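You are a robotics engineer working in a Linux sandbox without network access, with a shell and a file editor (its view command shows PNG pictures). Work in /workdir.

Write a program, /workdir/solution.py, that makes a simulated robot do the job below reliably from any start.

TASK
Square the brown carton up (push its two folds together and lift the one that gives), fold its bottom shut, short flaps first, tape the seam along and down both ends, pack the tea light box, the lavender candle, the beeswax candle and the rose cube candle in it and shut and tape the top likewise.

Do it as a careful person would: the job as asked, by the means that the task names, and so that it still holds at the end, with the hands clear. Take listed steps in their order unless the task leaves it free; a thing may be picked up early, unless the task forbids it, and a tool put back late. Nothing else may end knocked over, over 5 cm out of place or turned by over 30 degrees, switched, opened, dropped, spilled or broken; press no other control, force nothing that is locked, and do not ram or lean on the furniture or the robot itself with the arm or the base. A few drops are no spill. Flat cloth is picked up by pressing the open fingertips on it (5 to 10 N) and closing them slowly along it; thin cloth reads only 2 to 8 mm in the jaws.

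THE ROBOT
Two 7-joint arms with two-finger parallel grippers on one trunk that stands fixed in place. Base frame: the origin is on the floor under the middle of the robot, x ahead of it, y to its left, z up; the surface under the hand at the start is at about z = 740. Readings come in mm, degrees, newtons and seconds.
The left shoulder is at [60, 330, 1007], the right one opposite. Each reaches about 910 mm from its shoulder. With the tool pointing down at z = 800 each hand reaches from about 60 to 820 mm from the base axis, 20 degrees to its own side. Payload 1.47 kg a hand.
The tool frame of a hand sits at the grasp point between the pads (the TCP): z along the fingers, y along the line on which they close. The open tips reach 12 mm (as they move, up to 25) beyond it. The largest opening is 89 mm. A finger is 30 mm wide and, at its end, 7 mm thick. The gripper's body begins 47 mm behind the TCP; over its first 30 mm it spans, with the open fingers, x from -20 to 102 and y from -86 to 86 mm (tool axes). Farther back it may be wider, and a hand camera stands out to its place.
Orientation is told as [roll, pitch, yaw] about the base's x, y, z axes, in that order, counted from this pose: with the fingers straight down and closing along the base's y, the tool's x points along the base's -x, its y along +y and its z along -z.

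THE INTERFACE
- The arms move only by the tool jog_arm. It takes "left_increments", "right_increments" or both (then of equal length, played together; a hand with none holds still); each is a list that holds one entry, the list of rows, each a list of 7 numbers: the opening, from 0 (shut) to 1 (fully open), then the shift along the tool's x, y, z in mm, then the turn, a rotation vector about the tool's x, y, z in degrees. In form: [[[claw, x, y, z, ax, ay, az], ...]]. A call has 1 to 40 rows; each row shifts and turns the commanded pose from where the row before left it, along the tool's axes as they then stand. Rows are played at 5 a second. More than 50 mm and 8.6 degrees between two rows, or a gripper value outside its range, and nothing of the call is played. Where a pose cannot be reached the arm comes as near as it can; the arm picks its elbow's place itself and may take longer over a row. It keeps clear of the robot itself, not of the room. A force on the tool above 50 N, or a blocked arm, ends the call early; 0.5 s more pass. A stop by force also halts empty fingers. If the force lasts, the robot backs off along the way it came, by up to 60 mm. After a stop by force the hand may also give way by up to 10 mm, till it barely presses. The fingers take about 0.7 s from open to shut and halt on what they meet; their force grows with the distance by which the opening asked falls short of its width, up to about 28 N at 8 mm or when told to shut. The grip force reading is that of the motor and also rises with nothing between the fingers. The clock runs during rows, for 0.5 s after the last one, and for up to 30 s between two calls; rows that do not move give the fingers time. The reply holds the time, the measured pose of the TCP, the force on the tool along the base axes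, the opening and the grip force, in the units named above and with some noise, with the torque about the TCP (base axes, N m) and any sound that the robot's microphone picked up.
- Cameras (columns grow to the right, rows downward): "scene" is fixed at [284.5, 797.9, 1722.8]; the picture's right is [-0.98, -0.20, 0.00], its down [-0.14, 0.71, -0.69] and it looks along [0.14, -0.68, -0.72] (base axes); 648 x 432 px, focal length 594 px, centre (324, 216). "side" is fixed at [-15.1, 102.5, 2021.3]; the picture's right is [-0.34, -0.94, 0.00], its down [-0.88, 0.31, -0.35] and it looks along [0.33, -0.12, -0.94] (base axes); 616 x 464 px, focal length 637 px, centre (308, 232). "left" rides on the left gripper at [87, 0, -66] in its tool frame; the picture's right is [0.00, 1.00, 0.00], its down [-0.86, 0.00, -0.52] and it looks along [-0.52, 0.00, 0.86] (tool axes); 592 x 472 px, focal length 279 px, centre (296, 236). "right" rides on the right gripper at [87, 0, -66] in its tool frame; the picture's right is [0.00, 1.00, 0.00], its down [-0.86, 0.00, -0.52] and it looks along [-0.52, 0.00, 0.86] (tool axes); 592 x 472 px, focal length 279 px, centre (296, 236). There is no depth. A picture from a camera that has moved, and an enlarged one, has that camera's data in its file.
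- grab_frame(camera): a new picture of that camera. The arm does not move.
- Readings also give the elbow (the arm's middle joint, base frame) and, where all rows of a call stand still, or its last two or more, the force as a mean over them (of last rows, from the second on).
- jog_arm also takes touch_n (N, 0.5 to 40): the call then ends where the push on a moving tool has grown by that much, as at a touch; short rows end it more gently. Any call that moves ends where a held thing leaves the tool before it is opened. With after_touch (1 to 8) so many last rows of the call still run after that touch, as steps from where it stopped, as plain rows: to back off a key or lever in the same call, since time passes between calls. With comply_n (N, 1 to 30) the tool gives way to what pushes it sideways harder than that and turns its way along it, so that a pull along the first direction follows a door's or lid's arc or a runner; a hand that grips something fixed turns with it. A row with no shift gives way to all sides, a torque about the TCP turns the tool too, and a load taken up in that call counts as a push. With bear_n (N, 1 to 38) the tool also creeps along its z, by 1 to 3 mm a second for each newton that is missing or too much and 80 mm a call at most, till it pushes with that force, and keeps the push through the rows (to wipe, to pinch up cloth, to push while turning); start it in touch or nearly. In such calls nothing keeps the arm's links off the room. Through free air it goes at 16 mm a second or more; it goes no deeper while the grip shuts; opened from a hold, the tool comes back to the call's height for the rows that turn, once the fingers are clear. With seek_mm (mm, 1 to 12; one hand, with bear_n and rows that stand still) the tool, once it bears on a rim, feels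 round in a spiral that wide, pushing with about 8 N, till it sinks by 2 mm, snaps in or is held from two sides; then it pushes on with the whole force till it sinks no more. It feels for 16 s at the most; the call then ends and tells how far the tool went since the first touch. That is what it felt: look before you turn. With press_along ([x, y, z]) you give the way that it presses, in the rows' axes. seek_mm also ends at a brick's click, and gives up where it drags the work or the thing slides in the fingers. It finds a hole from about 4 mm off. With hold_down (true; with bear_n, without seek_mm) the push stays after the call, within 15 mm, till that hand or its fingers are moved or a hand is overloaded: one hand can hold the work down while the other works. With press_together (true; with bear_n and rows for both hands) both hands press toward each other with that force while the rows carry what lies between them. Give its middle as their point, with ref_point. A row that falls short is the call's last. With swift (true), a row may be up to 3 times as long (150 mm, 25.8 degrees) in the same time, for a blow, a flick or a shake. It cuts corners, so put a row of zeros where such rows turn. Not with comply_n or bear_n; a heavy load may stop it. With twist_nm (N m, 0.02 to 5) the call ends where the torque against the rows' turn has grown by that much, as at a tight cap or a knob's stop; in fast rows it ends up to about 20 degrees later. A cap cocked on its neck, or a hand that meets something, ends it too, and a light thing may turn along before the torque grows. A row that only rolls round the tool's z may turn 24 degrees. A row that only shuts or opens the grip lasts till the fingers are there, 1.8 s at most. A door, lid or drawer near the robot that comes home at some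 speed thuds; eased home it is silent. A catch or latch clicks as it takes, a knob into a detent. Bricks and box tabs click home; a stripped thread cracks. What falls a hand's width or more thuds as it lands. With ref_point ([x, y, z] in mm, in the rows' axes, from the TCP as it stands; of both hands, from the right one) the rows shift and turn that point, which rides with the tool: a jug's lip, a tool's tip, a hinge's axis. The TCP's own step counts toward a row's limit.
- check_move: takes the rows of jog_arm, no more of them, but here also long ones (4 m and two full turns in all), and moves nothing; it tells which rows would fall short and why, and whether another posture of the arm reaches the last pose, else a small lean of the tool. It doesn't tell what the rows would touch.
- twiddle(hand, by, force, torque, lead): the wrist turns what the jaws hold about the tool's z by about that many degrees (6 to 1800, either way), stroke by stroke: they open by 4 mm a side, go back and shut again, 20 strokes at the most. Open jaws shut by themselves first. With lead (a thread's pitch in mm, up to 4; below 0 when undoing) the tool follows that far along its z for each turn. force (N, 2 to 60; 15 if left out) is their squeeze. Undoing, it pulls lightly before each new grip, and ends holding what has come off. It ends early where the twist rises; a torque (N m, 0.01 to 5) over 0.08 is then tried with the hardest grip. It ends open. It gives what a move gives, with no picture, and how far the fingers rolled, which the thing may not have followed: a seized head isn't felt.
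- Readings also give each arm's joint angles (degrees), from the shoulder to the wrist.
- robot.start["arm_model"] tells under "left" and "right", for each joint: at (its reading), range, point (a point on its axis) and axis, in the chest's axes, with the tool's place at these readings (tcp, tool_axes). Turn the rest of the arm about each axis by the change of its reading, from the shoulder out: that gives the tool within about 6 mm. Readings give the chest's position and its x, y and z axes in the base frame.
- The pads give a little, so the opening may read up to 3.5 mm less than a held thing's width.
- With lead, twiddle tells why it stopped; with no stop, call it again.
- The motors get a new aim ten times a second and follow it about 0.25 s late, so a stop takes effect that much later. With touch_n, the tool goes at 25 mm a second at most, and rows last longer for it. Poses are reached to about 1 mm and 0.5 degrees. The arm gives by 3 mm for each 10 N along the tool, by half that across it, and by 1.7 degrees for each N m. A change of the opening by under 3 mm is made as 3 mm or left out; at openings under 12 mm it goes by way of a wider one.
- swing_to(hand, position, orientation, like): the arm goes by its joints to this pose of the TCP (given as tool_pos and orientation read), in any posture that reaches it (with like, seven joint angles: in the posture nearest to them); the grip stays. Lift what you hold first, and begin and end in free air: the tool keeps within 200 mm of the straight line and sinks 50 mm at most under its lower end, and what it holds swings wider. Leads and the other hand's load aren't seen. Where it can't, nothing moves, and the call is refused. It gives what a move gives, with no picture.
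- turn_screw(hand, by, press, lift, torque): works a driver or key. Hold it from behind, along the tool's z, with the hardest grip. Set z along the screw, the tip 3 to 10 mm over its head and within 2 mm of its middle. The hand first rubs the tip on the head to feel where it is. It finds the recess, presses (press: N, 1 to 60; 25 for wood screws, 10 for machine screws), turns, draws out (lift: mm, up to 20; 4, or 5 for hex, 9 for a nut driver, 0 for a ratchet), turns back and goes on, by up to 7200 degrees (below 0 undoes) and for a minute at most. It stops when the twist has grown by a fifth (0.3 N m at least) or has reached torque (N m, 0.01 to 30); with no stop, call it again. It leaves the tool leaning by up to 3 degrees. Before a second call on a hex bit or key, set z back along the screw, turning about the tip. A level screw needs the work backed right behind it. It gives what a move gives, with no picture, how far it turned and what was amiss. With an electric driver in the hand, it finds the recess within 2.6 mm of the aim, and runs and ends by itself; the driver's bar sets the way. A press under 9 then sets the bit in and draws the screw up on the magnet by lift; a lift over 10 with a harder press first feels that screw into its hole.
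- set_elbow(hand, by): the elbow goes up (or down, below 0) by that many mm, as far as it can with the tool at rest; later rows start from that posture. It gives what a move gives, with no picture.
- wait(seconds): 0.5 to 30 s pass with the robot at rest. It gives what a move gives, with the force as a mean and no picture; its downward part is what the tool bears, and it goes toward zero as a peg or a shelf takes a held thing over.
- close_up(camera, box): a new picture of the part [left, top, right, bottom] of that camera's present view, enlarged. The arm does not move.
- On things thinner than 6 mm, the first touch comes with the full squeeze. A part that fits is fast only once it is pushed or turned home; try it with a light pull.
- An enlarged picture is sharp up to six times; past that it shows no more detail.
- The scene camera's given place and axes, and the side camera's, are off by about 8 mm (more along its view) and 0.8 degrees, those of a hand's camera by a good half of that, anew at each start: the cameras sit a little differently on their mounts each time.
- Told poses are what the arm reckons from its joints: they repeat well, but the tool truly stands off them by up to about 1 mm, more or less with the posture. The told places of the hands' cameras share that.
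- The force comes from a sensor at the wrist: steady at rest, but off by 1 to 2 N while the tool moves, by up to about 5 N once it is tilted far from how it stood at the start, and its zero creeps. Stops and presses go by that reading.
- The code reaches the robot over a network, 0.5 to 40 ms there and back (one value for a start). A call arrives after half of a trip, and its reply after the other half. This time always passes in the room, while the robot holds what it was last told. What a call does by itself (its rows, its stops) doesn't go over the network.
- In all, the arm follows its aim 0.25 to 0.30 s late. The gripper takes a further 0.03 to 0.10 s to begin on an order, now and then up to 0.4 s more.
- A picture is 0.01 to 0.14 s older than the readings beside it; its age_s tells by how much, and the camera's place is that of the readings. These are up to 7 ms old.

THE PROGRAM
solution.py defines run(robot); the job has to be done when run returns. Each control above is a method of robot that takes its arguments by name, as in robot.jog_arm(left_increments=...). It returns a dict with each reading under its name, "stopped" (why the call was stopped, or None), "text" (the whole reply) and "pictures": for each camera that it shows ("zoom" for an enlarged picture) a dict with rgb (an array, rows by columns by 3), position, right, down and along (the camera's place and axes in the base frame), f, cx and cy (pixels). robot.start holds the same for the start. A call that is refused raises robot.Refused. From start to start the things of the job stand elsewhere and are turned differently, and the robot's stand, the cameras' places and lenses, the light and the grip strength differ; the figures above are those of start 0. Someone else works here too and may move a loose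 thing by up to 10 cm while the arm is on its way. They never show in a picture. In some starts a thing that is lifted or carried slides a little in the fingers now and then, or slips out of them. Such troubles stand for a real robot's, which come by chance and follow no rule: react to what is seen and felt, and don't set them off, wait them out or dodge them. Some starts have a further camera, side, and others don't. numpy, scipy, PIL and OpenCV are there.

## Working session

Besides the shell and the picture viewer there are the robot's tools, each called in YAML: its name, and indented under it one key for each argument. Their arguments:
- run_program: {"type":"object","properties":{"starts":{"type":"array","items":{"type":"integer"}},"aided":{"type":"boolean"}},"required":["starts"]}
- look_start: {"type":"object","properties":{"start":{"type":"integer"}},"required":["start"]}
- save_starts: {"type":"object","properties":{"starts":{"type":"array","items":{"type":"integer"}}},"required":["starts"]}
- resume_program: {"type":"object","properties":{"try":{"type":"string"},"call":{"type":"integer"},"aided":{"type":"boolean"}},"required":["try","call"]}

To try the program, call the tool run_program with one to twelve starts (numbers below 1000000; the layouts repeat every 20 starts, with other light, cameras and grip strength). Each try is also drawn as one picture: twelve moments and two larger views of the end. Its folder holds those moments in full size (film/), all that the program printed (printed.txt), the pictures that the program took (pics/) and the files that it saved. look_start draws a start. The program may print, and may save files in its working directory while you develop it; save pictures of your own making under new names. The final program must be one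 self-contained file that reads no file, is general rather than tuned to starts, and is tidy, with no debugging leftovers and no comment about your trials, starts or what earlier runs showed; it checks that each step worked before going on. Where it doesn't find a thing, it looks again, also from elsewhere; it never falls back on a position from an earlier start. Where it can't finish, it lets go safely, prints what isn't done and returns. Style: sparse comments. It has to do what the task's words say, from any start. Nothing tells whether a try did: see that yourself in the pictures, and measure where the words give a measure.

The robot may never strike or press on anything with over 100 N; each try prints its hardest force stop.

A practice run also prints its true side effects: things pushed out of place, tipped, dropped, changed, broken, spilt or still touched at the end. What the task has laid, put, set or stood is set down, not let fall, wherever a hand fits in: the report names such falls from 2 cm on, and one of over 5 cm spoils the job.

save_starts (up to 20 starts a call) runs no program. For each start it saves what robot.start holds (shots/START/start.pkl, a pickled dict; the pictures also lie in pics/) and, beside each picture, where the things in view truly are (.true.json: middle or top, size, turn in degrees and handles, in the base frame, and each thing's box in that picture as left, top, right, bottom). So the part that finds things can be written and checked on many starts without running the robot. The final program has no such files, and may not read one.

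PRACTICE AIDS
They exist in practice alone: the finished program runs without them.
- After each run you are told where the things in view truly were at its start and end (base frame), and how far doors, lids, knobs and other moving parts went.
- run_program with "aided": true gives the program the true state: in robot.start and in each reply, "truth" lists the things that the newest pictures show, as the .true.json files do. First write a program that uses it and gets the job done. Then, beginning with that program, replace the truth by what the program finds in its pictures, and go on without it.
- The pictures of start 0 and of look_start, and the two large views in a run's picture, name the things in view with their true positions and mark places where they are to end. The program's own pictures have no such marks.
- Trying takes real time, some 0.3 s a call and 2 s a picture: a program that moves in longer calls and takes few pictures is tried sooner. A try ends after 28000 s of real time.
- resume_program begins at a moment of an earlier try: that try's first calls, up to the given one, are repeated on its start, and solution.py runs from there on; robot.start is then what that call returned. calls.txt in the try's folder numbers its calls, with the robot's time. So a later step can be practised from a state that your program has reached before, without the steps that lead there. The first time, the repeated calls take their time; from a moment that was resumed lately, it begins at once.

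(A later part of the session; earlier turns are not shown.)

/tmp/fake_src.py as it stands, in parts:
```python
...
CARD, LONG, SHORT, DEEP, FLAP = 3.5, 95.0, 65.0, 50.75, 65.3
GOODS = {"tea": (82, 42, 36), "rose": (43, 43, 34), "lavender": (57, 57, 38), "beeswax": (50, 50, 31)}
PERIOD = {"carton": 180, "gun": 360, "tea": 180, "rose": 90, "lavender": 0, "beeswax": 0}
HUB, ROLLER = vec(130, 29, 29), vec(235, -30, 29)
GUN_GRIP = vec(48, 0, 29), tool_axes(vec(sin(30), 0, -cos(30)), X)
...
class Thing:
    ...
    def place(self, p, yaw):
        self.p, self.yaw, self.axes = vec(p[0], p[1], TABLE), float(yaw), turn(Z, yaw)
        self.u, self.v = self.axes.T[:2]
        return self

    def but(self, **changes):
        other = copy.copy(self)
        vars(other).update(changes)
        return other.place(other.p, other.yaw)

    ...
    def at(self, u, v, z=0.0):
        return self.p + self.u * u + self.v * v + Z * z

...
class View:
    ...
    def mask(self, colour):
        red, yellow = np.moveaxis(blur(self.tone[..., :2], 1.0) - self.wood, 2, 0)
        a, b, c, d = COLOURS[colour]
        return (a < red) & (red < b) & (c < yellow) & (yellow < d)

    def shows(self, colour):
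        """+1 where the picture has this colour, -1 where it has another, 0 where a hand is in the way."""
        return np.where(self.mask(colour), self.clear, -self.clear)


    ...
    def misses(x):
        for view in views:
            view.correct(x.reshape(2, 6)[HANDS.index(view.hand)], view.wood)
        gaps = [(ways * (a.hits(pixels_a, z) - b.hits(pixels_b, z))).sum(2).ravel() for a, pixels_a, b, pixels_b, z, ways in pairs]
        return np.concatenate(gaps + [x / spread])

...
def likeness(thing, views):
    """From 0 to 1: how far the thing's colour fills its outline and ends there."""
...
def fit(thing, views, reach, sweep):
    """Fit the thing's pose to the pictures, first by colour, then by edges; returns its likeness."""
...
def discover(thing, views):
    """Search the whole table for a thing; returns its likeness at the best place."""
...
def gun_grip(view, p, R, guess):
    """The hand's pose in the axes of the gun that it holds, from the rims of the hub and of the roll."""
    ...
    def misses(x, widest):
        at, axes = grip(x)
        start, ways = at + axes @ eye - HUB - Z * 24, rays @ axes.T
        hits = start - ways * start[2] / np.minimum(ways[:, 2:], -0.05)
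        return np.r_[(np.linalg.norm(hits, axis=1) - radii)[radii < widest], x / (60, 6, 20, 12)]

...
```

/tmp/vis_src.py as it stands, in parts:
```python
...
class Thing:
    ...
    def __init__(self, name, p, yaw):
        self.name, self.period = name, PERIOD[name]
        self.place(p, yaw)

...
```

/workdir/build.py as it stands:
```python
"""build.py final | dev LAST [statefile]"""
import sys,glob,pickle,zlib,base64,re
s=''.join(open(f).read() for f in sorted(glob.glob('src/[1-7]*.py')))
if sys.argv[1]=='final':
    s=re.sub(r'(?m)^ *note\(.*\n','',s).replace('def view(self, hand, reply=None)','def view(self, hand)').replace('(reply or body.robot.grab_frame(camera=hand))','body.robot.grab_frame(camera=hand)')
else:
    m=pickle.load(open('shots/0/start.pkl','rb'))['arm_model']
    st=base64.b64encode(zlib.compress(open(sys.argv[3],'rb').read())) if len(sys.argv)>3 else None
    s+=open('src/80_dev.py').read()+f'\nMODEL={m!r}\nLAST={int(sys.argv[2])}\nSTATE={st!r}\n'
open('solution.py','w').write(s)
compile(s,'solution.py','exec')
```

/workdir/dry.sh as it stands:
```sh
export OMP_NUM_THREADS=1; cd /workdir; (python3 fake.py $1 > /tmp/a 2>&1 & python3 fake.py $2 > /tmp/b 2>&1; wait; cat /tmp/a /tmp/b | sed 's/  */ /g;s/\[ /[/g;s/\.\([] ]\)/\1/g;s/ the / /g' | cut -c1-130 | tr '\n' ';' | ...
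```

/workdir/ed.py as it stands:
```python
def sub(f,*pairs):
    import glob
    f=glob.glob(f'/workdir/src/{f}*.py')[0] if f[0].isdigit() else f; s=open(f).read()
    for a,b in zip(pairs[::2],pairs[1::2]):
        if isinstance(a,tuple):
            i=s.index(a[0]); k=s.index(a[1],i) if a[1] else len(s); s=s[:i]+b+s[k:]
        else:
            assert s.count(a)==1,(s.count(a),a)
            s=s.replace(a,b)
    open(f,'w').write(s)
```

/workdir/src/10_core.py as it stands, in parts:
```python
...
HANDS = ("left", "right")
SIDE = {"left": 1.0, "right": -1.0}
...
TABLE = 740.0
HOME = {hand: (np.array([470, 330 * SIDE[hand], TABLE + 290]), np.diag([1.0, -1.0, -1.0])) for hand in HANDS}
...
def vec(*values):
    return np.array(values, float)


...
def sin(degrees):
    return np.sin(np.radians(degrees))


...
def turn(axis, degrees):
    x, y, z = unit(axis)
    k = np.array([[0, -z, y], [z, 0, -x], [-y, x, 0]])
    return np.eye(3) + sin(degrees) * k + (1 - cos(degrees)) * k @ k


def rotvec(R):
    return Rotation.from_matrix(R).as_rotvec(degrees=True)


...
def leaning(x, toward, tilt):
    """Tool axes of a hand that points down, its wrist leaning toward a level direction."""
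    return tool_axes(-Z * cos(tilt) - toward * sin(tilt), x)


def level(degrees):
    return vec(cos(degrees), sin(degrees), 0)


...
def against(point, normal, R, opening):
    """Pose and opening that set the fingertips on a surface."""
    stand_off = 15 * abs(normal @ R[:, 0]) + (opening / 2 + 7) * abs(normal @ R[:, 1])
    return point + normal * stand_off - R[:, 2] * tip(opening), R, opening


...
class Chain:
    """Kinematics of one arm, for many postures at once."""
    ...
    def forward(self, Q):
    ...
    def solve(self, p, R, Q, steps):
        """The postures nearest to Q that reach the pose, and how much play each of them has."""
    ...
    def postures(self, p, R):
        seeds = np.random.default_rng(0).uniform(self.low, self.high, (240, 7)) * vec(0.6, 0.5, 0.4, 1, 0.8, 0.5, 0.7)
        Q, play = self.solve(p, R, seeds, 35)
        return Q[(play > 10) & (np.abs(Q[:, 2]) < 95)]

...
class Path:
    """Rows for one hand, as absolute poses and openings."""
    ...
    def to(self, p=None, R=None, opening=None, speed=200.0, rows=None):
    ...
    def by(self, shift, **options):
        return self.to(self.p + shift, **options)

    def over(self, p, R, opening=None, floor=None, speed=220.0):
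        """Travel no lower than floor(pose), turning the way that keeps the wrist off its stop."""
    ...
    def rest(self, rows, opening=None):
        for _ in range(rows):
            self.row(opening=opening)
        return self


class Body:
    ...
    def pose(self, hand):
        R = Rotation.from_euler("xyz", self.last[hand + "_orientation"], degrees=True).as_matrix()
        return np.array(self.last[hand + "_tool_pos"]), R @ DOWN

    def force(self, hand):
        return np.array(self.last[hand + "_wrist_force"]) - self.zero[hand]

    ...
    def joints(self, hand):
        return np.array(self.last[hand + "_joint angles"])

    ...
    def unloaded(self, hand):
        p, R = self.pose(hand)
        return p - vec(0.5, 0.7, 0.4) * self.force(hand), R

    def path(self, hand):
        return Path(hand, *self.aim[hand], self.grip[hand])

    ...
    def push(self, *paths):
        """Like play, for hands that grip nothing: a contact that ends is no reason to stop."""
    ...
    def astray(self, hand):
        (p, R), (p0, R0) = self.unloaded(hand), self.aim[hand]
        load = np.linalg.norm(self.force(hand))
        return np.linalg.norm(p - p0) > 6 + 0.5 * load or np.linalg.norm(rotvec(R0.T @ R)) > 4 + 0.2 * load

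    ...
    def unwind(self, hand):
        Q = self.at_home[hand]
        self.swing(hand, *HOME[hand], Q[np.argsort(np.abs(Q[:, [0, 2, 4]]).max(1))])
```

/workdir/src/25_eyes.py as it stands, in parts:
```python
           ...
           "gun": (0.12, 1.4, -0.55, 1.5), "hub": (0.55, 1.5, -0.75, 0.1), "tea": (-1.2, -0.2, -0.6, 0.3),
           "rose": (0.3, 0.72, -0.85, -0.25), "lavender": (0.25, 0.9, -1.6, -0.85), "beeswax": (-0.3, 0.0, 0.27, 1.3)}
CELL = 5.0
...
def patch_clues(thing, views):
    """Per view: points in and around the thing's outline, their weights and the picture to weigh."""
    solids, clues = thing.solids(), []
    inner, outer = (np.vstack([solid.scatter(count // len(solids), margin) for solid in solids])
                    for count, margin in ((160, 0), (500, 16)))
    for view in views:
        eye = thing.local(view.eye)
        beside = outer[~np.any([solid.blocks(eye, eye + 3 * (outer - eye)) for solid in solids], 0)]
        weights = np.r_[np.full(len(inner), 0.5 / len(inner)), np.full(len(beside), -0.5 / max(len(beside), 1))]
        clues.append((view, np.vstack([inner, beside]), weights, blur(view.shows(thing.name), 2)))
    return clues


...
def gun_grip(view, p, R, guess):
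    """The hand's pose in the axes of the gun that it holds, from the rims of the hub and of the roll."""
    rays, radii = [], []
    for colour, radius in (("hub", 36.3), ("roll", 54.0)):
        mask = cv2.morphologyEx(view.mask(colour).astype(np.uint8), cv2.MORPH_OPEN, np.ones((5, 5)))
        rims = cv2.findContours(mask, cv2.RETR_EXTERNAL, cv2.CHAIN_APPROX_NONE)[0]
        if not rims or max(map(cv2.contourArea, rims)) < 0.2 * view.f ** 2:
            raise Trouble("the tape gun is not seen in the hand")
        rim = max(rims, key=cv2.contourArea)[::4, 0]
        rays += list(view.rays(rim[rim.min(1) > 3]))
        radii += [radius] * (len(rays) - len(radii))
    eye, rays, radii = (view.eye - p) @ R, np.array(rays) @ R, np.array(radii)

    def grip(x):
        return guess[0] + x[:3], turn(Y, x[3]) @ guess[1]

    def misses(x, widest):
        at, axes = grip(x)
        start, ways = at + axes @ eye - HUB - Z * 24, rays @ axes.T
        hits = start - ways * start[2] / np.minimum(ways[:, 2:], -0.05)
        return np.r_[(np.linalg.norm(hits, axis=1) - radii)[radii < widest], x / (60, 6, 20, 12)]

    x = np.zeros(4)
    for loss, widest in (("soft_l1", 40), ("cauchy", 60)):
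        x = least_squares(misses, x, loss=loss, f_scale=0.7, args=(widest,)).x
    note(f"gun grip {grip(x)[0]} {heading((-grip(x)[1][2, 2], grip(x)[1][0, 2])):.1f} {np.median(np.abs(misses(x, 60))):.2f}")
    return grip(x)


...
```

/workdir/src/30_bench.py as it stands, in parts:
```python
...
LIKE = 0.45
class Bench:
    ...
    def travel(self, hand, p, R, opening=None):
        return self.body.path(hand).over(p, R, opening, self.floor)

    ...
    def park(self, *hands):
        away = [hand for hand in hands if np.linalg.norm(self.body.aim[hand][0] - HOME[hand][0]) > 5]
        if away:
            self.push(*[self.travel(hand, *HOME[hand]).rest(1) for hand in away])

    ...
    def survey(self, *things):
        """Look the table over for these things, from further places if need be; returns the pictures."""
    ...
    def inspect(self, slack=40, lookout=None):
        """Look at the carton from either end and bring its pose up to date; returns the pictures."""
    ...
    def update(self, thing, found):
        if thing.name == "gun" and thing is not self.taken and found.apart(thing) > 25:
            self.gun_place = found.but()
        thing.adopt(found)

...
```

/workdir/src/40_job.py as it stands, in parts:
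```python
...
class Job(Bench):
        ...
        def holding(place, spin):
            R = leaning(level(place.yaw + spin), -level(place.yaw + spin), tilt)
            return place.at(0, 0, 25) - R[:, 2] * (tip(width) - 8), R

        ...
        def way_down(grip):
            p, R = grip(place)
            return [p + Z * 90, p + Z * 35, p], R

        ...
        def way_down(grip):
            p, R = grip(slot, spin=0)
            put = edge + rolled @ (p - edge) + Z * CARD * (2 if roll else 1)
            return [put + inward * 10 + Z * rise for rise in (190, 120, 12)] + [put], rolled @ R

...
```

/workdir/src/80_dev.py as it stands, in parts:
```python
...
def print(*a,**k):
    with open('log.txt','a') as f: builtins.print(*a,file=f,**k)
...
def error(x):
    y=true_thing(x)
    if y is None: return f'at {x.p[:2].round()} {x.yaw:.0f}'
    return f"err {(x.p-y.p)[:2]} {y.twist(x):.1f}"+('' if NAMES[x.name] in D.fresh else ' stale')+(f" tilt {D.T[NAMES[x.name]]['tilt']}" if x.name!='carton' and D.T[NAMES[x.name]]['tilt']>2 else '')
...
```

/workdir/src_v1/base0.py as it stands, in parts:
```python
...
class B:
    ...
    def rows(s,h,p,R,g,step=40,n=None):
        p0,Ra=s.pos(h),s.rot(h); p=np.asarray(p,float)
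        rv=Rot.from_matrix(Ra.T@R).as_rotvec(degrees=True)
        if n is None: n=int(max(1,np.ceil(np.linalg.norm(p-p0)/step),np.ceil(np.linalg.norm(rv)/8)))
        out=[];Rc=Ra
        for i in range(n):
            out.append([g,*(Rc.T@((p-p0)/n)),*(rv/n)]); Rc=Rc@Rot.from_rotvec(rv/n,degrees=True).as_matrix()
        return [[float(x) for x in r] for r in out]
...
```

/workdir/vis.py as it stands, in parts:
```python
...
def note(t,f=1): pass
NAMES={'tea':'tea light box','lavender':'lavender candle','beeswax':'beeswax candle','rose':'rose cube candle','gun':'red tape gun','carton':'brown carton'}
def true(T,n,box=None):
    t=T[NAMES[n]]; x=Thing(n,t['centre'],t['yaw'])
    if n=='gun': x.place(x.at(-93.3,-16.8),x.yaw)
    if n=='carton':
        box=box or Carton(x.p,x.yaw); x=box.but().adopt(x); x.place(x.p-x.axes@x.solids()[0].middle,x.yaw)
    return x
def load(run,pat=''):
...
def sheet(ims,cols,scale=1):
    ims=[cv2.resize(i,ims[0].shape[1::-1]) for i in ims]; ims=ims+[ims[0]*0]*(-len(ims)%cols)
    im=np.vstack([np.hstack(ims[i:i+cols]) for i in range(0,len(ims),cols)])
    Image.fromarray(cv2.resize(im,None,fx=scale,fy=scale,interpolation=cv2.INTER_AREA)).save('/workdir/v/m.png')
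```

```bash
cd /workdir && ls runs/052_start8/ runs/052_start4 | tr '\n' ' ' | cut -c1-2500; echo; tail -22 runs/052_start2/calls.txt | head -12 | cut -c1-250; cat vis.py mont.py
```

```text
runs/052_start4: calls.txt film film.png log.txt pics printed.txt solution.py state0.pkl state1.pkl state10.pkl state2.pkl state3.pkl state4.pkl state5.pkl state6.pkl state7.pkl state8.pkl state9.pkl v001_take_stock_scan_left.png v002_take_stock_scan_right.png v003_take_stock_scan_left.png v004_take_stock_scan_right.png v005_take_stock_scan_left.png v006_take_stock_scan_right.png v007_take_stock_scan_left.png v008_take_stock_scan_right.png v009_make_room_grasp_left.png v010_make_room_shift_good_left.png v011_square_inspect_left.png v012_square_inspect_right.png v013_square_inspect_left.png v014_square_inspect_right.png v015_make_room_inspect_left.png v016_make_room_inspect_right.png v017_make_room_inspect_left.png v018_make_room_inspect_right.png v019_turn_over_inspect_left.png v020_turn_over_inspect_right.png v021_turn_over_inspect_left.png v022_turn_over_inspect_right.png v023_fold_short_inspect_left.png v024_fold_short_inspect_right.png v025_fold_short_inspect_left.png v026_fold_short_inspect_right.png v027_fold_long_inspect_left.png v028_fold_long_inspect_right.png v029_tape_grasp_right.png v030_tape_check_gun_right.png v031_tape_hold_shut_left.png v032_tape_check_gun_right.png v033_tape_check_gun_right.png v034_tape_check_gun_right.png v035_tape_inspect_left.png v036_tape_inspect_right.png v037_turn_over_inspect_left.png v038_turn_over_inspect_right.png v039_turn_over_inspect_left.png v040_turn_over_inspect_right.png v041_turn_over_inspect_left.png v042_turn_over_inspect_right.png v043_turn_over_inspect_left.png v044_turn_over_inspect_right.png v045_spread_long_inspect_left.png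 v046_spread_long_inspect_right.png v047_spread_long_inspect_left.png v048_spread_long_inspect_right.png v049_pack_grasp_right.png v050_pack_convey_right.png v051_pack_pack_right.png v052_pack_grasp_left.png v053_pack_convey_left.png v054_pack_pack_left.png v055_pack_grasp_left.png v056_pack_convey_left.png v057_pack_pack_left.png v058_pack_grasp_left.png v059_pack_convey_left.png v060_pack_pack_left.png v061_take_stock_scan_left.png v062_take_stock_scan_right.png v063_take_stock_scan_left.png v064_take_stock_scan_right.png v065_take_stock_scan_left.png v066_take_stock_scan_right.png v067_take_stock_scan_left.png v068_take_stock_scan_right.png v069_take_stock_scan_left.png v070_take_stock_scan_right.png v071_take_stock_scan_left.png v072_take_stock_scan_right.png v073_take_stock_scan_left.png v074_take_stock_scan_right.png v075_take_stock_scan_left.png v076_take_stock_scan_right

91 181.0 s wait
92 182.1 s wait
93 182.8 s jog_arm
94 183.8 s wait
95 184.9 s wait
96 186.0 s jog_arm
97 187.0 s wait
98 188.1 s wait
99 189.4 s jog_arm
100 190.4 s wait
101 191.5 s wait
102 192.8 s jog_arm
import glob,pickle,sys,time,os
os.environ.setdefault('OMP_NUM_THREADS','1')
from PIL import Image
_s=''.join(open(f).read() for f in sorted(glob.glob('/workdir/src/[1-4]*.py'))); open('/tmp/vis_src.py','w').write(_s); exec(compile(_s,'/tmp/vis_src.py','exec'))
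np.set_printoptions(precision=1,suppress=True,linewidth=200)
def note(t,f=1): pass
NAMES={'tea':'tea light box','lavender':'lavender candle','beeswax':'beeswax candle','rose':'rose cube candle','gun':'red tape gun','carton':'brown carton'}
def true(T,n,box=None):
    t=T[NAMES[n]]; x=Thing(n,t['centre'],t['yaw'])
    if n=='gun': x.place(x.at(-93.3,-16.8),x.yaw)
    if n=='carton':
        box=box or Carton(x.p,x.yaw); x=box.but().adopt(x); x.place(x.p-x.axes@x.solids()[0].middle,x.yaw)
    return x
def load(run,pat=''):
    V=[]
    with open(glob.glob(f'/workdir/runs/{run}/views.pkl')[0],'rb') as f:
        while True:
            try: d=pickle.load(f)
            except EOFError: break
            if not re.search(pat,d['name']): continue
            rgb=np.array(Image.open(f"/workdir/runs/{run}/{d['name']}.png"))
            v=View(d['hand'],dict(d['pic'],rgb=rgb),[np.concatenate(p) for p in zip(*[hand_balls(*q) for q in d['poses']])]); v.correct(d['mount'],d['wood'])
            v.rgb,v.d,v.T,v.name=rgb,d,d['T'],d['name']; v.box=Carton((0,0),0).but(**d['box']); V.append(v)
    return V
def draw(view,things,size=None,scale=3):
    im=cv2.resize(view.rgb,None,fx=scale,fy=scale,interpolation=cv2.INTER_CUBIC); A=[]
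    for t in things:
        for _,P,_,_ in edge_clues(t,[view],1):
            uv=(view.project(t.p+P@t.axes.T)+.5)*scale; A.append(uv)
            for q in uv: cv2.circle(im,(int(q[0]),int(q[1])),max(1,scale//3),(0,255,255),-1)
    if size:
        A=np.vstack(A); c=(A.max(0)+A.min(0))/2; r=int(np.ptp(A,axis=0).max()*1.25)
        im=cv2.resize(cv2.getRectSubPix(im,(r,r),(float(c[0]),float(c[1]))),(size,size),interpolation=cv2.INTER_AREA)
    return im
def sheet(ims,cols,scale=1):
    ims=[cv2.resize(i,ims[0].shape[1::-1]) for i in ims]; ims=ims+[ims[0]*0]*(-len(ims)%cols)
    im=np.vstack([np.hstack(ims[i:i+cols]) for i in range(0,len(ims),cols)])
    Image.fromarray(cv2.resize(im,None,fx=scale,fy=scale,interpolation=cv2.INTER_AREA)).save('/workdir/v/m.png')
import sys
import os
if os.path.exists("/workdir/v/m.png"): os.remove("/workdir/v/m.png")
from PIL import Image, ImageDraw
def mont(files,out,cols=3,scale=1.0):
    ims=[Image.open(f).convert('RGB') for f in files]
    w=max(i.size[0] for i in ims);h=max(i.size[1] for i in ims)
    rows=(len(ims)+cols-1)//cols
    M=Image.new('RGB',(w*min(cols,len(ims)),h*rows))
    for i,(im,f) in enumerate(zip(ims,files)):
        M.paste(im,((i%cols)*w,(i//cols)*h))
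    if scale!=1: M=M.resize((int(M.size[0]*scale),int(M.size[1]*scale)),Image.LANCZOS)
    d=ImageDraw.Draw(M)
    for i,f in enumerate(files):
        x,y=(i%cols)*w*scale,(i//cols)*h*scale
        t=f.split('/')[-1][:-4]
        d.rectangle([x,y,x+6*len(t)+4,y+12],fill=(0,0,0)); d.text((x+2,y),t,fill=(255,255,0))
    M.save(out)
if __name__=='__main__':
    mont(sys.argv[3:],'v/m.png',int(sys.argv[1]),float(sys.argv[2]))
```

```bash
cd /workdir && ls runs/052_start8 runs/052_start2/film | grep -v scan | tr '\n' ' '; python3 mont.py 3 0.7 runs/052_start8/v009* runs/052_start8/v010* runs/052_start4/v034* runs/052_start4/v059* runs/052_start4/v060* runs/052_start4/v057*
```

```text
runs/052_start2/film: 00_0s.png 01_21s.png 02_41s.png 03_58s.png 04_70s.png 05_86s.png 06_98s.png 07_117s.png 08_135s.png 09_161s.png 10_181s.png 11_204s.png  runs/052_start8: calls.txt film film.png log.txt pics printed.txt solution.py state0.pkl v009_make_room_grasp_right.png v010_make_room_check_gun_right.png views.pkl 
```

View /workdir/v/m.png

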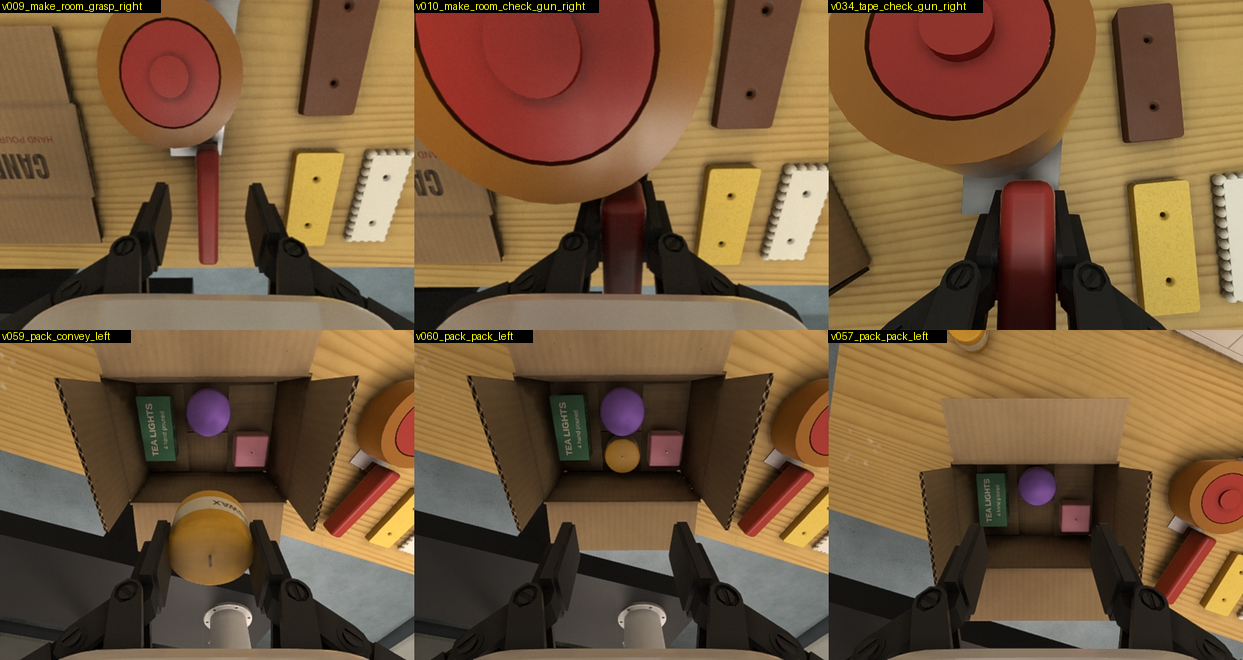

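```bash
cd /workdir && python3 - <<'E'
from ed import sub
sub('10','''                    stopped = "fell short"
''','''                    stopped = "fell short"
                    note(f"SHORT {[(h, self.aim[h][0], self.unloaded(h)[0] - self.aim[h][0], rotvec(self.aim[h][1].T @ self.pose(h)[1]), self.joints(h), self.force(h)) for h in HANDS if self.astray(h)]} {self.played}/{total} {text[:300]}".replace("array", ""))
''','''            stopped = self.last["stopped"]
''','''            stopped = self.last["stopped"]
            note(text := re.sub(r"(?m)^(left_|right_|chest|time).*\\n?", "", self.last["text"]), False)
''')
E
python3 build.py dev 1 runs/052_start2/state1.pkl
cat > t.py <<'E'
from vis import *
V=load('052_start4','v059|v060|v034')+load('052_start8','v010')
ims=[]
for v,cs in zip(V,[('hub','roll'),('carton','beeswax'),('carton','beeswax'),('hub','roll')]):
    im=v.rgb//2
    im[...,0]+=v.mask(cs[0]).astype(np.uint8)*120; im[...,2]+=v.mask(cs[1]).astype(np.uint8)*120
    ims.append(im)
sheet(ims,4,0.55)
v=V[2]; print(v.wood*100)
for n,(x,y) in dict(bees=(297,178),floor=(350,120),wall=(420,150),flap=(300,30),wood=(480,20)).items(): print(n,v.rgb[y-3:y+3,x-3:x+3].mean((0,1)),(v.tone[y-3:y+3,x-3:x+3].mean((0,1))-(*v.wood,0))*100)
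E
python3 t.py
```

```text
[ 6.8 56. ]
bees [138.5  98.2  47. ] [  2.1  13.5 458.5]
floor [59.4 44.2 29.2] [  7.5 -18.5 388.2]
wall [48.1 32.7 18.7] [ 11.3  -7.8 361.2]
flap [135.2 104.1  70.5] [  5.5 -18.8 468.5]
wood [177.9 135.4  76.2] [  0.5  -0.8 490.6]
```

View /workdir/v/m.png

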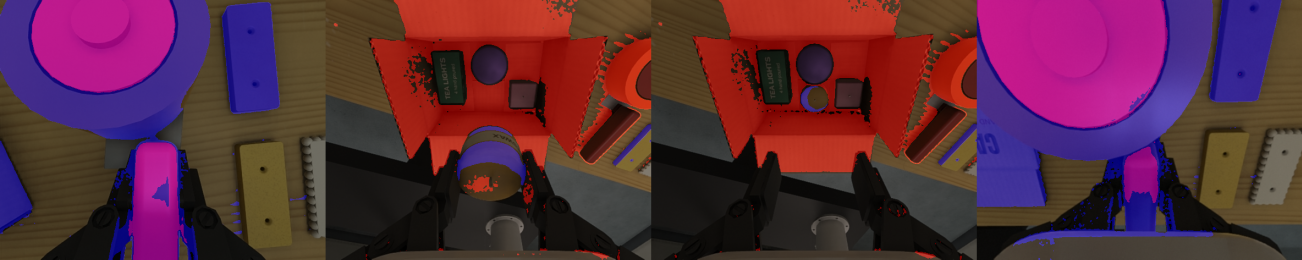

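resume_program:
  try: "052_start2"
  call: 76
  aided: true

```text
start 2: the program ran to its end; ended at 206 s after 38 calls; force stops 0; side effects: none; picture: runs/053_start2/film.png
truly, at the start (base frame, mm): brown carton middle [465.0, -122.0, 742.0], turned -75.0 degrees; tea light box middle [551.0, 100.0, 758.0], turned 15.0 degrees; brown carton inside top [422.0, -134.0, 808.0], turned -75.0 degrees; lavender candle middle [387.0, 97.0, 760.0], turned -112.0 degrees; beeswax candle middle [655.0, -40.0, 757.0], turned 179.0 degrees; rose cube candle middle [705.0, 53.0, 758.0], turned -119.0 degrees; brown carton back bottom flap middle [418.0, -270.0, 750.0], turned to 0.0 degrees (shut 90.0, open 0.0); brown carton back wall middle [499.0, -248.0, 750.0], turned to 178.0 degrees (shut 90.0, open 0.0); brown carton front bottom flap middle [384.0, -144.0, 742.0], turned to 0.0 degrees (shut 90.0, open 0.0); brown carton left bottom flap middle [380.0, -114.0, 748.0], turned to 0.0 degrees (shut 90.0, open 0.0); brown carton left wall middle [458.0, -93.0, 748.0], turned to 2.0 degrees (shut 90.0, open 0.0); brown carton back top flap middle [580.0, -226.0, 750.0], turned to 0.0 degrees (shut 90.0, open 0.0); brown carton front top flap middle [546.0, -100.0, 742.0], turned to 0.0 degrees (shut 90.0, open 0.0); brown carton left top flap middle [535.0, -72.0, 748.0], turned to 0.0 degrees (shut 90.0, open 0.0); red tape gun middle [532.0, -406.0, 769.0], turned 0.0 degrees
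truly, at the end (base frame, mm): brown carton middle [407.0, -124.0, 742.0], turned -76.0 degrees; tea light box middle [551.0, 100.0, 758.0], turned 15.0 degrees; brown carton inside top [363.0, -135.0, 808.0], turned -76.0 degrees; lavender candle middle [387.0, 97.0, 760.0], turned -112.0 degrees; beeswax candle middle [655.0, -40.0, 757.0], turned 179.0 degrees; rose cube candle middle [705.0, 53.0, 758.0], turned -119.0 degrees; brown carton left top flap middle [462.0, -15.0, 809.0], turned to 0.0 degrees (shut 90.0, open 0.0); brown carton left wall middle [385.0, -34.0, 809.0], turned to 86.9 degrees (shut 90.0, open 0.0); brown carton back top flap middle [490.0, -111.0, 875.0], turned to 0.1 degrees (shut 90.0, open 0.0); brown carton right wall middle [430.0, -222.0, 809.0], turned to 86.9 degrees (shut 90.0, open 0.0); brown carton right top flap middle [508.0, -203.0, 808.0], turned to -0.0 degrees (shut 90.0, open 0.0); brown carton back wall middle [408.0, -131.0, 875.0], turned to 93.1 degrees (shut 90.0, open 0.0); brown carton left bottom flap middle [307.0, -53.0, 809.0], turned to 1.4 degrees (shut 90.0, open 0.0); brown carton right bottom flap middle [353.0, -240.0, 808.0], turned to 0.9 degrees (shut 90.0, open 0.0); brown carton back bottom flap middle [327.0, -151.0, 875.0], turned to 0.2 degrees (shut 90.0, open 0.0); red tape gun middle [532.0, -406.0, 769.0], turned 0.0 degrees
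truly, parts that move: brown carton back bottom flap turns from 90 (shut) to 0 (open) degrees: 0 at the start, 0 to 0.2 on the way, 0.2 at the end; brown carton back wall turns from 90 (shut) to 0 (open) degrees: 178 at the start, 46 to 178 on the way, 93.1 at the end; brown carton front bottom flap turns from 90 (shut) to 0 (open) degrees: 0 at the start, 0 to 0 on the way, 0 at the end; brown carton left bottom flap turns from 90 (shut) to 0 (open) degrees: 0 at the start, 0 to 1.5 on the way, 1.4 at the end; brown carton left wall turns from 90 (shut) to 0 (open) degrees: 2 at the start, 2 to 134 on the way, 86.9 at the end; brown carton back top flap turns from 90 (shut) to 0 (open) degrees: 0 at the start, 0 to 0.1 on the way, 0.1 at the end; brown carton front top flap turns from 90 (shut) to 0 (open) degrees: 0 at the start, 0 to 1.2 on the way, 1.2 at the end; brown carton left top flap turns from 90 (shut) to 0 (open) degrees: 0 at the start, 0 to 0 on the way, 0 at the end
GAVE UP turn its bottom up
```

```bash
cd /workdir && sed 's/  */ /g;s/\[ /[/g' $(ls -d runs/*|tail -1)/log.txt | cut -c1-600 | head -14
```

```text
 154 #### 1 turn its bottom up (call 77, real 261)
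 158 limber left [14] [-55. -21. 48. 120. 16. 75. -14.]
 161 limber right [15] [-1. -13. 1. 120. 0. 73. -0.]
 168 see carton 0.78 1 err [-0.4 0.7] -0.2
 179 squeeze -4.4 6.3 C[482, -129, 742] y-75 t0 Bw=91 Lw=89 Rw=89 
 183 SHORT [('left', ([448.7, -18.2, 878.5]), ([-5.1, -3.5, 24.1]), ([-51.8, 1.8, 23.7]), ([-132.1, -18.4, 176.5, 103. , 174.5, -32.6, -27.5]), ([-2.2, 7.4, -0.4])), ('right', ([527.9, -235.8, 878.5]), ([-15.4, -4. , 26. ]), ([47.9, -0.5, -15.6]), ([0.3, 1. , 1.2, 129.3, 31.2, 50.1, 52.5]), ([2.7, -7.8, -0.2]))] 28/28 left hand out of reach, approached as far as the arm can: row 14 (row 14: joint 3, 5 at its end (1 is at the shoulder); short by 1.0 mm and 5.0 degrees)
left joints allow a turn about the tool's z of: [150.0, -200.0]
right joints allow a turn about the tool's z of: [120.0, -220.0]

 186 SHORT [('left', ([440.9, -20. , 829.3]), ([1.2, -1.8, 73.6]), ([30.3, 2.5, -13.9]), ([-132. , -18.3, 176.4, 103. , 174.6, -32.7, -27.3]), ([-2.5, 6.8, -0.3])), ('right', ([499.9, -243.9, 829.3]), ([11.5, 2.5, 74.2]), ([-37.7, -1.5, 13.2]), ([0. , 1.4, 1. , 129.1, 31.8, 51. , 51.3]), ([2.4, -6.7, -0.2]))] 17/17 left hand out of reach, approached as far as the arm can: row 1 (row 1: joint 3, 5 at its end (1 is at the shoulder); short by 2.0 mm and 7.0 degrees)
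left joints allow a turn about the tool's z of: [150.0, -200.0]
right joints allow a turn about the tool's z of: [120.0, -220.0]

Trouble: fell short
```

```bash
cd /workdir && cat > flip.py <<'E'
from vis import *
np.set_printoptions(precision=0)
st=pickle.load(open('shots/2/start.pkl','rb')); ch=np.array(st['chest position']); C={h:Chain(st['arm_model'][h],ch) for h in HANDS}
def terms(c,q):
    p,R,P,A=c.forward(q[None]); J=np.concatenate([np.cross(A,p[:,None]-P)/300,A],2)[0]; P=P[0]
    t=np.r_[q-c.low,c.high-q,(np.linalg.norm(P[5]-P[1])-222)/2,(P[3,2]-P[1,2]+30)/4,(P[5,2]-TABLE-100)/2,200*np.sqrt(np.linalg.eigvalsh(J.T@J)[0]+1e-4)-20]
    return ([f'J{i}lo' for i in range(1,8)]+[f'J{i}hi' for i in range(1,8)]+['near','elbow','wrist','sing'])[t.argmin()],int(t.min()),int(t[-1])
def hold(p,yaw,hand,pit,height,gap=0,tilt=22):
    u=level(yaw); out,pitch=-u*SIDE[hand],turn(u,pit)
    return against(vec(*p,TABLE+height)+out*(LONG+CARD+gap)-pitch@Z*15*sin(tilt),out,pitch@leaning(out,out,tilt),60.)
def tour(p,yaw,hand,a,h0=68,h1=116,top=150,tilt=22):
    fl=lambda p,R:TABLE+200
    P=Path(hand,*HOME[hand],1).over(*hold(p,yaw,hand,a,h0+20,30,tilt),floor=fl).to(*hold(p,yaw,hand,a,h0,0,tilt))
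    for k in range(19): P.to(*hold(p,yaw,hand,a-5*k,top,0,tilt))
    return P.to(*hold(p,yaw,hand,a-90,h1,0,tilt)).over(*HOME[hand],floor=fl)
if __name__=='__main__':
  for hand,q in (('left',[-55,-21,48,120,16,75,-14]),('right',[-1,-13,1,120,0,73,0])):
    q=np.array([q],float)
    for i,(p,R,_) in enumerate(tour((480,-130),-72,hand,50).rows):
        q,pl=C[hand].solve(p,R,q,3)
        if i%4==0: print(i,p,q[0],terms(C[hand],q[0]))
E
python3 flip.py; grep -c . runs/053_start2/calls.txt; python3 - <<'E'
import pickle
st=pickle.load(open('/workdir/shots/2/start.pkl','rb')); print(st['arm_model']['left']['range'])
E
```

```text
0 [ 470.  330. 1030.] [-55. -21.  48. 120.  16.  75. -14.] ('sing', 47, 47)
4 [460. 263. 989.] [-49. -35.  50. 136.  33.  61.   4.] ('J4hi', 45, 58)
8 [450. 195. 949.] [-42. -45.  59. 147.  53.  46.  23.] ('J4hi', 33, 62)
12 [441. 128. 940.] [-35. -54.  70. 151.  69.  36.  47.] ('J4hi', 30, 45)
16 [431.  60. 940.] [-33. -62.  82. 149.  82.  26.  72.] ('sing', 28, 28)
20 [424.  10. 906.] [-35. -68.  97. 143.  98.  16.  89.] ('sing', 14, 14)
24 [433. -19. 844.] [-44. -73. 108. 134. 109.  13.  86.] ('sing', 13, 13)
28 [434. -18. 900.] [-41. -58.  96. 138.  86.  19.  95.] ('sing', 20, 20)
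32 [438. -17. 903.] [-47. -47.  89. 134.  76.  37.  98.] ('J4hi', 46, 47)
36 [443. -16. 904.] [-61. -37.  91. 126.  68.  55. 101.] ('sing', 51, 51)
40 [447. -14. 903.] [-84. -33. 104. 115.  66.  74. 104.] ('sing', 43, 43)
44 [451. -13. 900.] [-107.  -39.  118.  103.   70.   96.  107.] ('sing', 49, 49)
48 [452.   3. 940.] [-105.  -34.  114.  103.   65.   97.  104.] ('sing', 43, 43)
52 [456.  69. 940.] [-100.  -28.  107.  109.   54.   90.   80.] ('sing', 35, 35)
56 [459. 134. 940.] [-93. -21. 100. 115.  42.  82.  57.] ('sing', 22, 22)
60 [463. 199. 968.] [-74. -14.  78. 118.  28.  77.  38.] ('sing', 11, 11)
64 [466. 265. 999.] [-64. -20.  62. 119.  24.  78.  11.] ('sing', 34, 34)
68 [ 470.  330. 1030.] [-60. -23.  51. 120.  18.  76. -16.] ('sing', 45, 45)
0 [ 470. -330. 1030.] [ -1. -13.   1. 120.   0.  73.  -0.] ('J4hi', 60, 68)
4 [ 482. -316.  978.] [ -1. -16.  -1. 135.  13.  53.   7.] ('J4hi', 46, 71)
8 [ 495. -301.  940.] [  2. -15.  -5. 144.  35.  36.   4.] ('J4hi', 36, 50)
12 [ 507. -287.  940.] [  7. -14. -10. 147.  62.  33.  -4.] ('J4hi', 34, 37)
16 [ 516. -276.  906.] [ 10.  -7. -15. 147.  90.  37. -20.] ('J4hi', 33, 39)
20 [ 507. -248.  844.] [ 13.   2. -14. 148. 107.  38. -36.] ('J4hi', 33, 40)
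24 [ 509. -247.  900.] [ 14.  -7. -11. 146.  77.  31.   1.] ('sing', 33, 33)
28 [ 513. -246.  903.] [ 11.  -3.  -9. 136.  42.  42.  39.] ('J4hi', 44, 54)
32 [ 517. -244.  904.] [ 11.   8. -10. 119.  25.  62.  59.] ('J4hi', 62, 64)
36 [ 522. -243.  903.] [ 11.  23. -10.  97.  19.  86.  71.] ('sing', 53, 53)
40 [ 526. -242.  900.] [  9.  42.  -9.  71.  17. 111.  80.] ('sing', 35, 35)
44 [ 522. -247.  940.] [  9.  37.  -9.  73.  16. 112.  76.] ('sing', 36, 36)
48 [ 508. -269.  940.] [ 9. 23. -7. 91. 11. 96. 55.] ('sing', 51, 51)
52 [ 494. -291.  958.] [  8.   9.  -6. 105.   6.  84.  35.] ('sing', 59, 59)
56 [ 480. -313.  999.] [  7.  -4.  -6. 115.   2.  77.  16.] ('sing', 64, 64)
60 [ 470. -330. 1030.] [  7. -13.  -7. 120.  -2.  73.   1.] ('J4hi', 60, 67)
114
[[-175.0, 175.0], [-116.0, 118.0], [-175.0, 175.0], [-3.0, 181.0], [-175.0, 175.0], [-95.0, 178.0], [-175.0, 175.0]]
```

```bash
cd /workdir && cat > t.py <<'E'
from flip import *
H={h:C[h].postures(*HOME[h]) for h in HANDS}
def best(P,cut=12):
    c=C[P.hand]; Q=H[P.hand].copy(); least=np.full(len(Q),60.)
    for p,R,_ in P.rows[:-cut]:
        Q2,pl=c.solve(p,R,Q,3); least=np.min([least,pl,60-2*np.abs(Q2-Q).max(1)],0); Q=Q2
    return int(least.max())
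for p,yaw in [((490,-120),-70),((470,-160),-70),((520,-160),-70),((470,-70),-70),((530,-80),-70),((490,-120),-78)]:
    print(p,yaw,[(a,[min(best(tour(p,yaw,h,a,*hh)) for hh in ((68,116),(68,52))) for h in HANDS]) for a in (30,35,40,45,50)])
E
time python3 t.py
```

```text
(490, -120) -70 [(30, [30, -50]), (35, [27, -50]), (40, [25, -12]), (45, [20, 11]), (50, [15, 23])]
(470, -160) -70 [(30, [28, -50]), (35, [26, 2]), (40, [23, 17]), (45, [19, 27]), (50, [18, 31])]
(520, -160) -70 [(30, [31, -50]), (35, [28, -50]), (40, [24, -50]), (45, [26, -50]), (50, [27, -2])]
(470, -70) -70 [(30, [24, -50]), (35, [22, -12]), (40, [18, 10]), (45, [15, 22]), (50, [11, 30])]
(530, -80) -70 [(30, [33, -50]), (35, [32, -50]), (40, [27, -50]), (45, [20, -50]), (50, [15, -50])]
(490, -120) -78 [(30, [31, -50]), (35, [33, 8]), (40, [28, 20]), (45, [22, 28]), (50, [18, 30])]
real	0m17.418s
user	0m17.344s
sys	0m0.048s
```

```bash
cd /workdir && cat > t.py <<'E'
from vis import *
import json
for n in range(20):
    T={}
    for f in glob.glob(f'shots/{n}/pics/*.true.json')+glob.glob(f'shots/{n}/*.true.json'):
        d=json.load(open(f)); d=d if isinstance(d,list) else d.get('things',d)
        T.update({t['name']:t for t in d})
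    s=f'{n:2d}'
    for k in NAMES:
        if NAMES[k] not in T: s+=f' {k}?'; continue
        x=true(T,k); d=[np.linalg.norm(x.p[:2]-(60,y)) for y in (330,-330)]
        s+=f' {k[0]}({x.p[0]:.0f},{x.p[1]:.0f}'+(f',{x.yaw:.0f})' if k in('gun','carton') else f')'+(f'!{min(d):.0f}' if min(d)>670 else ''))
    print(s)
E
python3 t.py
```

```text
 0 t(384,156) l(266,120) b(494,144) r(551,45) g(339,-368,9) c(333,-104,-71)
 1 t(424,60) l(321,57) b(540,35) r(517,-103) g(332,-481,2) c(370,-243,-72)
 2 t(551,100) l(387,97) b(655,-40) r(705,53)!702 g(439,-423,0) c(482,-185,-75)
 3 t(454,71) l(244,84) b(578,112) r(561,22) gun? c(407,-184,-125)
 4 t(532,170) l(429,107) b(690,51)!689 r(627,178) g(463,-390,-5) c(476,-124,-95)
 5 t(487,-12) l(374,1) b(594,-8) r(702,-23)!712 gun? c(512,-255,-94)
 6 t(443,47) l(270,39) b(555,98) r(506,-78) gun? c(336,-179,-85)
 7 t(626,74) l(454,106) b(763,72)!749 r(744,-42)!742 gun? c(514,-183,-94)
 8 t(599,-99) l(303,41) b(561,98) r(458,12) g(361,-491,0) c(420,-200,-90)
 9 t(446,109) l(632,-34) b(361,113) r(675,54)!674 g(384,-443,-6) c(499,-131,-82)
10 t(368,90) l(272,102) b(553,54) r(663,43) g(387,-455,0) c(534,-176,-95)
11 t(550,0) l(381,56) b(626,99) r(492,81) gun? c(500,-233,-88)
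12 t(394,127) l(264,124) b(597,126) r(610,-4) gun? c(443,-116,-72)
13 t(468,184) l(334,212) b(642,255) r(586,145) gun? c(401,-52,-74)
14 t(550,-125) l(325,79) b(483,58) r(550,-20) gun? c(375,-181,-88)
15 t(425,33) l(314,24) b(532,42) r(598,-143) g(339,-506,6) c(439,-243,-85)
16 t(499,59) l(340,12) b(715,-6)!731 r(669,80) gun? c(632,-191,-52)
17 t(573,-32) l(260,151) b(258,250) r(572,156) gun? c(371,-36,-102)
18 t(323,-23) l(212,-22) b(447,11) r(542,-35) g(340,-512,9) c(330,-267,-75)
19 t(575,173) l(340,121) b(451,120) r(538,-102) g(350,-394,-4) c(359,-97,-95)
```

```bash
cd /workdir && python3 - <<'E'
from ed import sub
sub('25','''        return np.r_[(np.linalg.norm(hits, axis=1) - radii)[radii < widest], x / (60, 6, 20, 12)]

    x = np.zeros(4)
    for loss, widest in (("soft_l1", 40), ("cauchy", 60)):
        x = least_squares(misses, x, loss=loss, f_scale=0.7, args=(widest,)).x
''','''        return np.r_[((np.linalg.norm(hits, axis=1) - radii) * 70 / start[2])[used], x / (30, 3, 10, 6)]

    x = least_squares(misses, np.zeros(4), loss="soft_l1", f_scale=0.5, args=(radii < 40,)).x
    on_rims = np.abs(misses(x, radii > 0)[:-4]) < 2.5
    x = least_squares(misses, x, loss="cauchy", f_scale=0.5, args=(on_rims,)).x
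''','def misses(x, widest):','def misses(x, used):','{np.median(np.abs(misses(x, 60))):.2f}','{np.median(np.abs(misses(x, on_rims))):.2f} {on_rims[radii < 40].mean():.2f} {on_rims[radii > 40].sum()}',
'''"beeswax": (-0.3, 0.0, 0.27, 1.3)}''','''"beeswax": (-0.3, 0.0, 0.27, 1.3),
           "packed beeswax": (-0.3, 0.08, 0.06, 1.3)}''','view.shows(thing.name), 2','view.shows(thing.colour), 2')
sub('20','self.name, self.period = name, PERIOD[name]','self.name, self.colour, self.period = name, name, PERIOD[name]')
E
cat > t.py <<'E'
from vis import *
import vis
vis.note=lambda t,f=1:print(t)
for run,g in (('052_start4',GUN_GRIP),('052_start8',(GUN_GRIP[0],leaning(X,-X,12)))):
  for v in load(run,'check_gun'):
    p,R,_=v.d['poses'][1]; at,A=gun_grip(v,p,R,g); G=R@A.T; t=v.T['red tape gun']
    print('   ',G.T@(vec(*t['centre'])-p)+at-(93.3,16.8,29),G.T@(vec(*t['handles'][0])-p)+at-(0,0,29))
v=load('052_start4','v060')[0]
for n in GOODS:
    x=true(v.T,n); print(n,likeness(x,[v]),likeness(x.but(colour='packed beeswax'),[v]))
v=load('052_start4','v057')[0]; print(fit(x.but(colour='packed beeswax'),[v],24,12))
E
python3 t.py
```

```text
gun grip [45.1  1.1 30.5] 31.2 0.23 1.00 132
    [-0.5  1.  -0.3] [-0.9  1.1  3.8]
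gun grip [45.4  1.4 28.9] 32.5 0.22 1.00 132
    [ 0.1  1.1 -1. ] [-0.1  1.1  1.3]
gun grip [45.4  1.4 29.6] 30.3 0.19 1.00 132
    [-1.1  1.6 -1. ] [-0.6  0.8  2.5]
gun grip [41.9  2.4 26.3] 40.4 0.14 1.00 97
    [ 0.2  3.  -0. ] [-0.7  2.3  0.8]
gun grip [47.8  2.5 30.5] 12.0 0.14 0.97 102
    [0.2 3.4 0.2] [-0.2  2.5  1.4]
tea 0.7472888873878211 -0.0010251752653363533
rose 0.7752064722232779 -0.06257518266398887
lavender 0.9011189319964126 -0.05237018830995227
beeswax 0.1492597423093469 0.7610749466259803
-1.3674006760222568e-08
```

```bash
cd /workdir && python3 - <<'E'
from ed import sub
sub('20','HUB, ROLLER = vec(130, 29, 29)','HUB, ROLLER = vec(130, 27.7, 29)')
sub('30','vec(490, -120, TABLE), -70.0','vec(485, -125, TABLE), -75.0','LIKE = 0.45','LIKE = 0.35','> LIKE + 0.08 and','> LIKE + 0.2 and',
'for x in range(-30, 61, 10) for y in range(-90, 71, 10)','for x in range(-20, 21, 10) for y in range(-40, 51, 10)',
'self.held, self.taken = {}, None','self.held, self.taken, self.doubts = {}, None, []',
('        found = thing.but()\n        score = discover','    def take_stock'),'''        shapes = [thing.but(**change) for change in [{}] + self.doubts * (thing is self.box)]
        scores = [discover(shape, views) for shape in shapes]
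        found = shapes[np.argmax(scores)]
        note(f"found {thing.name} {np.array(scores) * 100} {error(found)}", self.table or max(scores) < 0.55)
        if max(scores) > LIKE:
            self.update(thing, found)
            vars(thing).update(vars(found.place(thing.p, thing.yaw)))
        return max(scores) > LIKE

''',
'''            self.park(*HANDS)
            self.survey(*things)
        self.taken = None
''','''            self.retire()
            self.survey(*things)
        self.taken, self.doubts = None, []
''',
'''    def gather(self''','''    def retire(self):
        """Take the hands home, by the joints from where they get no further."""
        for hand in HANDS:
            self.body.push(self.travel(hand, *HOME[hand]).rest(1))
            self.body.unwind(hand)

    def gather(self''')
sub('40','((50, -40), 150)','((45, -45), 150)','stages[np.argmin(misses)::-1]','stages[max(np.argmin(misses) - 1, 0)::-1]',
'''        wanted = 5 + 0.7''','''        self.doubts = [{"pitch": goal.pitch}]
        wanted = 5 + 0.7''',
'''        self.box = goal
        self.inspect()
''','''        self.box, self.doubts = goal, [{"pitch": box.pitch}]
        self.inspect()
        self.doubts = []
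''',
'"tea": (-66, 8, 26, 12), "rose": (67, -22, -26, 5), "lavender": (0, 30, 0, 20), "beeswax": (0, -31, 0, 4)','"tea": (-68, 8, 26, 12), "rose": (70, -22, -26, 5), "lavender": (6, 30, 0, 20), "beeswax": (-2, -31, 0, 4)',
'def convey(self, good, tilt, way_down','def convey(self, good, tilts, way_down','def holding(place, spin):','def holding(place, spin, tilt):',
'functools.partial(holding, spin=spin) for spin in range(0, 360, good.period or 30)]','functools.partial(holding, spin=spin, tilt=tilt) for spin in range(0, 360, good.period or 30) for tilt in tilts]',
'self.convey(good, 0, way_down, 25)','self.convey(good, (0, 30), way_down, 25)','self.convey(good, tilt, way_down, 20)','self.convey(good, [tilt], way_down, 20)',
'''        if good.p[1] * SIDE[hand] < -30:
            self.push(body.path("left" if hand == "right" else "right").by(Y * (good.p[1] - 30 * SIDE[hand])))
''','''        across = -min(p[1] * SIDE[hand] for p in (good.p, way_down(grip)[0][-1]))
        if across > 30:
            self.push(body.path("left" if hand == "right" else "right").by(-Y * SIDE[hand] * (across - 20)))
''',
'slot = good.but(p=box.at(along, across), yaw=box.yaw + 90)','slot = good.but(p=box.at(along, across), yaw=box.yaw + 90, colour="packed " * (name == "beeswax") + name)')
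E
sh dry.sh "0 1 2 3 4" "5 6 7 8 9"
```

```text
== 0;Traceback (most recent call last):; File "/workdir/fake.py", line 119, in <module>; for n in sys.argv[1:]: dry(int(n)); ~~~^^^^^^^^; File "/workdir/fake.py", line 110, in dry; if j.table is None: j.take_stock(); ~~~~~~~~~~~~^^; File "/tmp/fake_src.py", line 1036, in take_stock; self.push(*[body.path(hand).by(Z * max(0, TABLE + 330 - body.aim[hand][0][2])).rest(1) for hand in HANDS]); ~~~~~~~~~^^^^^^^^^^^^^^^^^^^^^^^^^^^^^^^^^^^^^^^^^^^^^^^^^^^^^^^^^^^^^^^^^^^^^^^^^^^^^^^^^^^^^^^^^^^^^^^^^; File "/tmp/fake_src.py", line 890, in push; stopped = self.body.push(*paths); File "/tmp/fake_src.py", line 293, in push; stopped = self.play(*paths); File "/tmp/fake_src.py", line 276, in play; note(text := re.sub(r"(?m)^(left_|right_|chest|time).*\n?", "", self.last["text"]), False); ~~~~~~~~~^^^^^^^^;KeyError: 'text';
== 5;Traceback (most recent call last):; File "/workdir/fake.py", line 119, in <module>; for n in sys.argv[1:]: dry(int(n)); ~~~^^^^^^^^; File "/workdir/fake.py", line 110, in dry; if j.table is None: j.take_stock(); ~~~~~~~~~~~~^^; File "/tmp/fake_src.py", line 1036, in take_stock; self.push(*[body.path(hand).by(Z * max(0, TABLE + 330 - body.aim[hand][0][2])).rest(1) for hand in HANDS]); ~~~~~~~~~^^^^^^^^^^^^^^^^^^^^^^^^^^^^^^^^^^^^^^^^^^^^^^^^^^^^^^^^^^^^^^^^^^^^^^^^^^^^^^^^^^^^^^^^^^^^^^^^^; File "/tmp/fake_src.py", line 890, in push; stopped = self.body.push(*paths); File "/tmp/fake_src.py", line 293, in push; stopped = self.play(*paths); File "/tmp/fake_src.py", line 276, in play; note(text := re.sub(r"(?m)^(left_|right_|chest|time).*\n?", "", self.last["text"]), False); ~~~~~~~~~^^^^^^^^;KeyError: 'text';
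```

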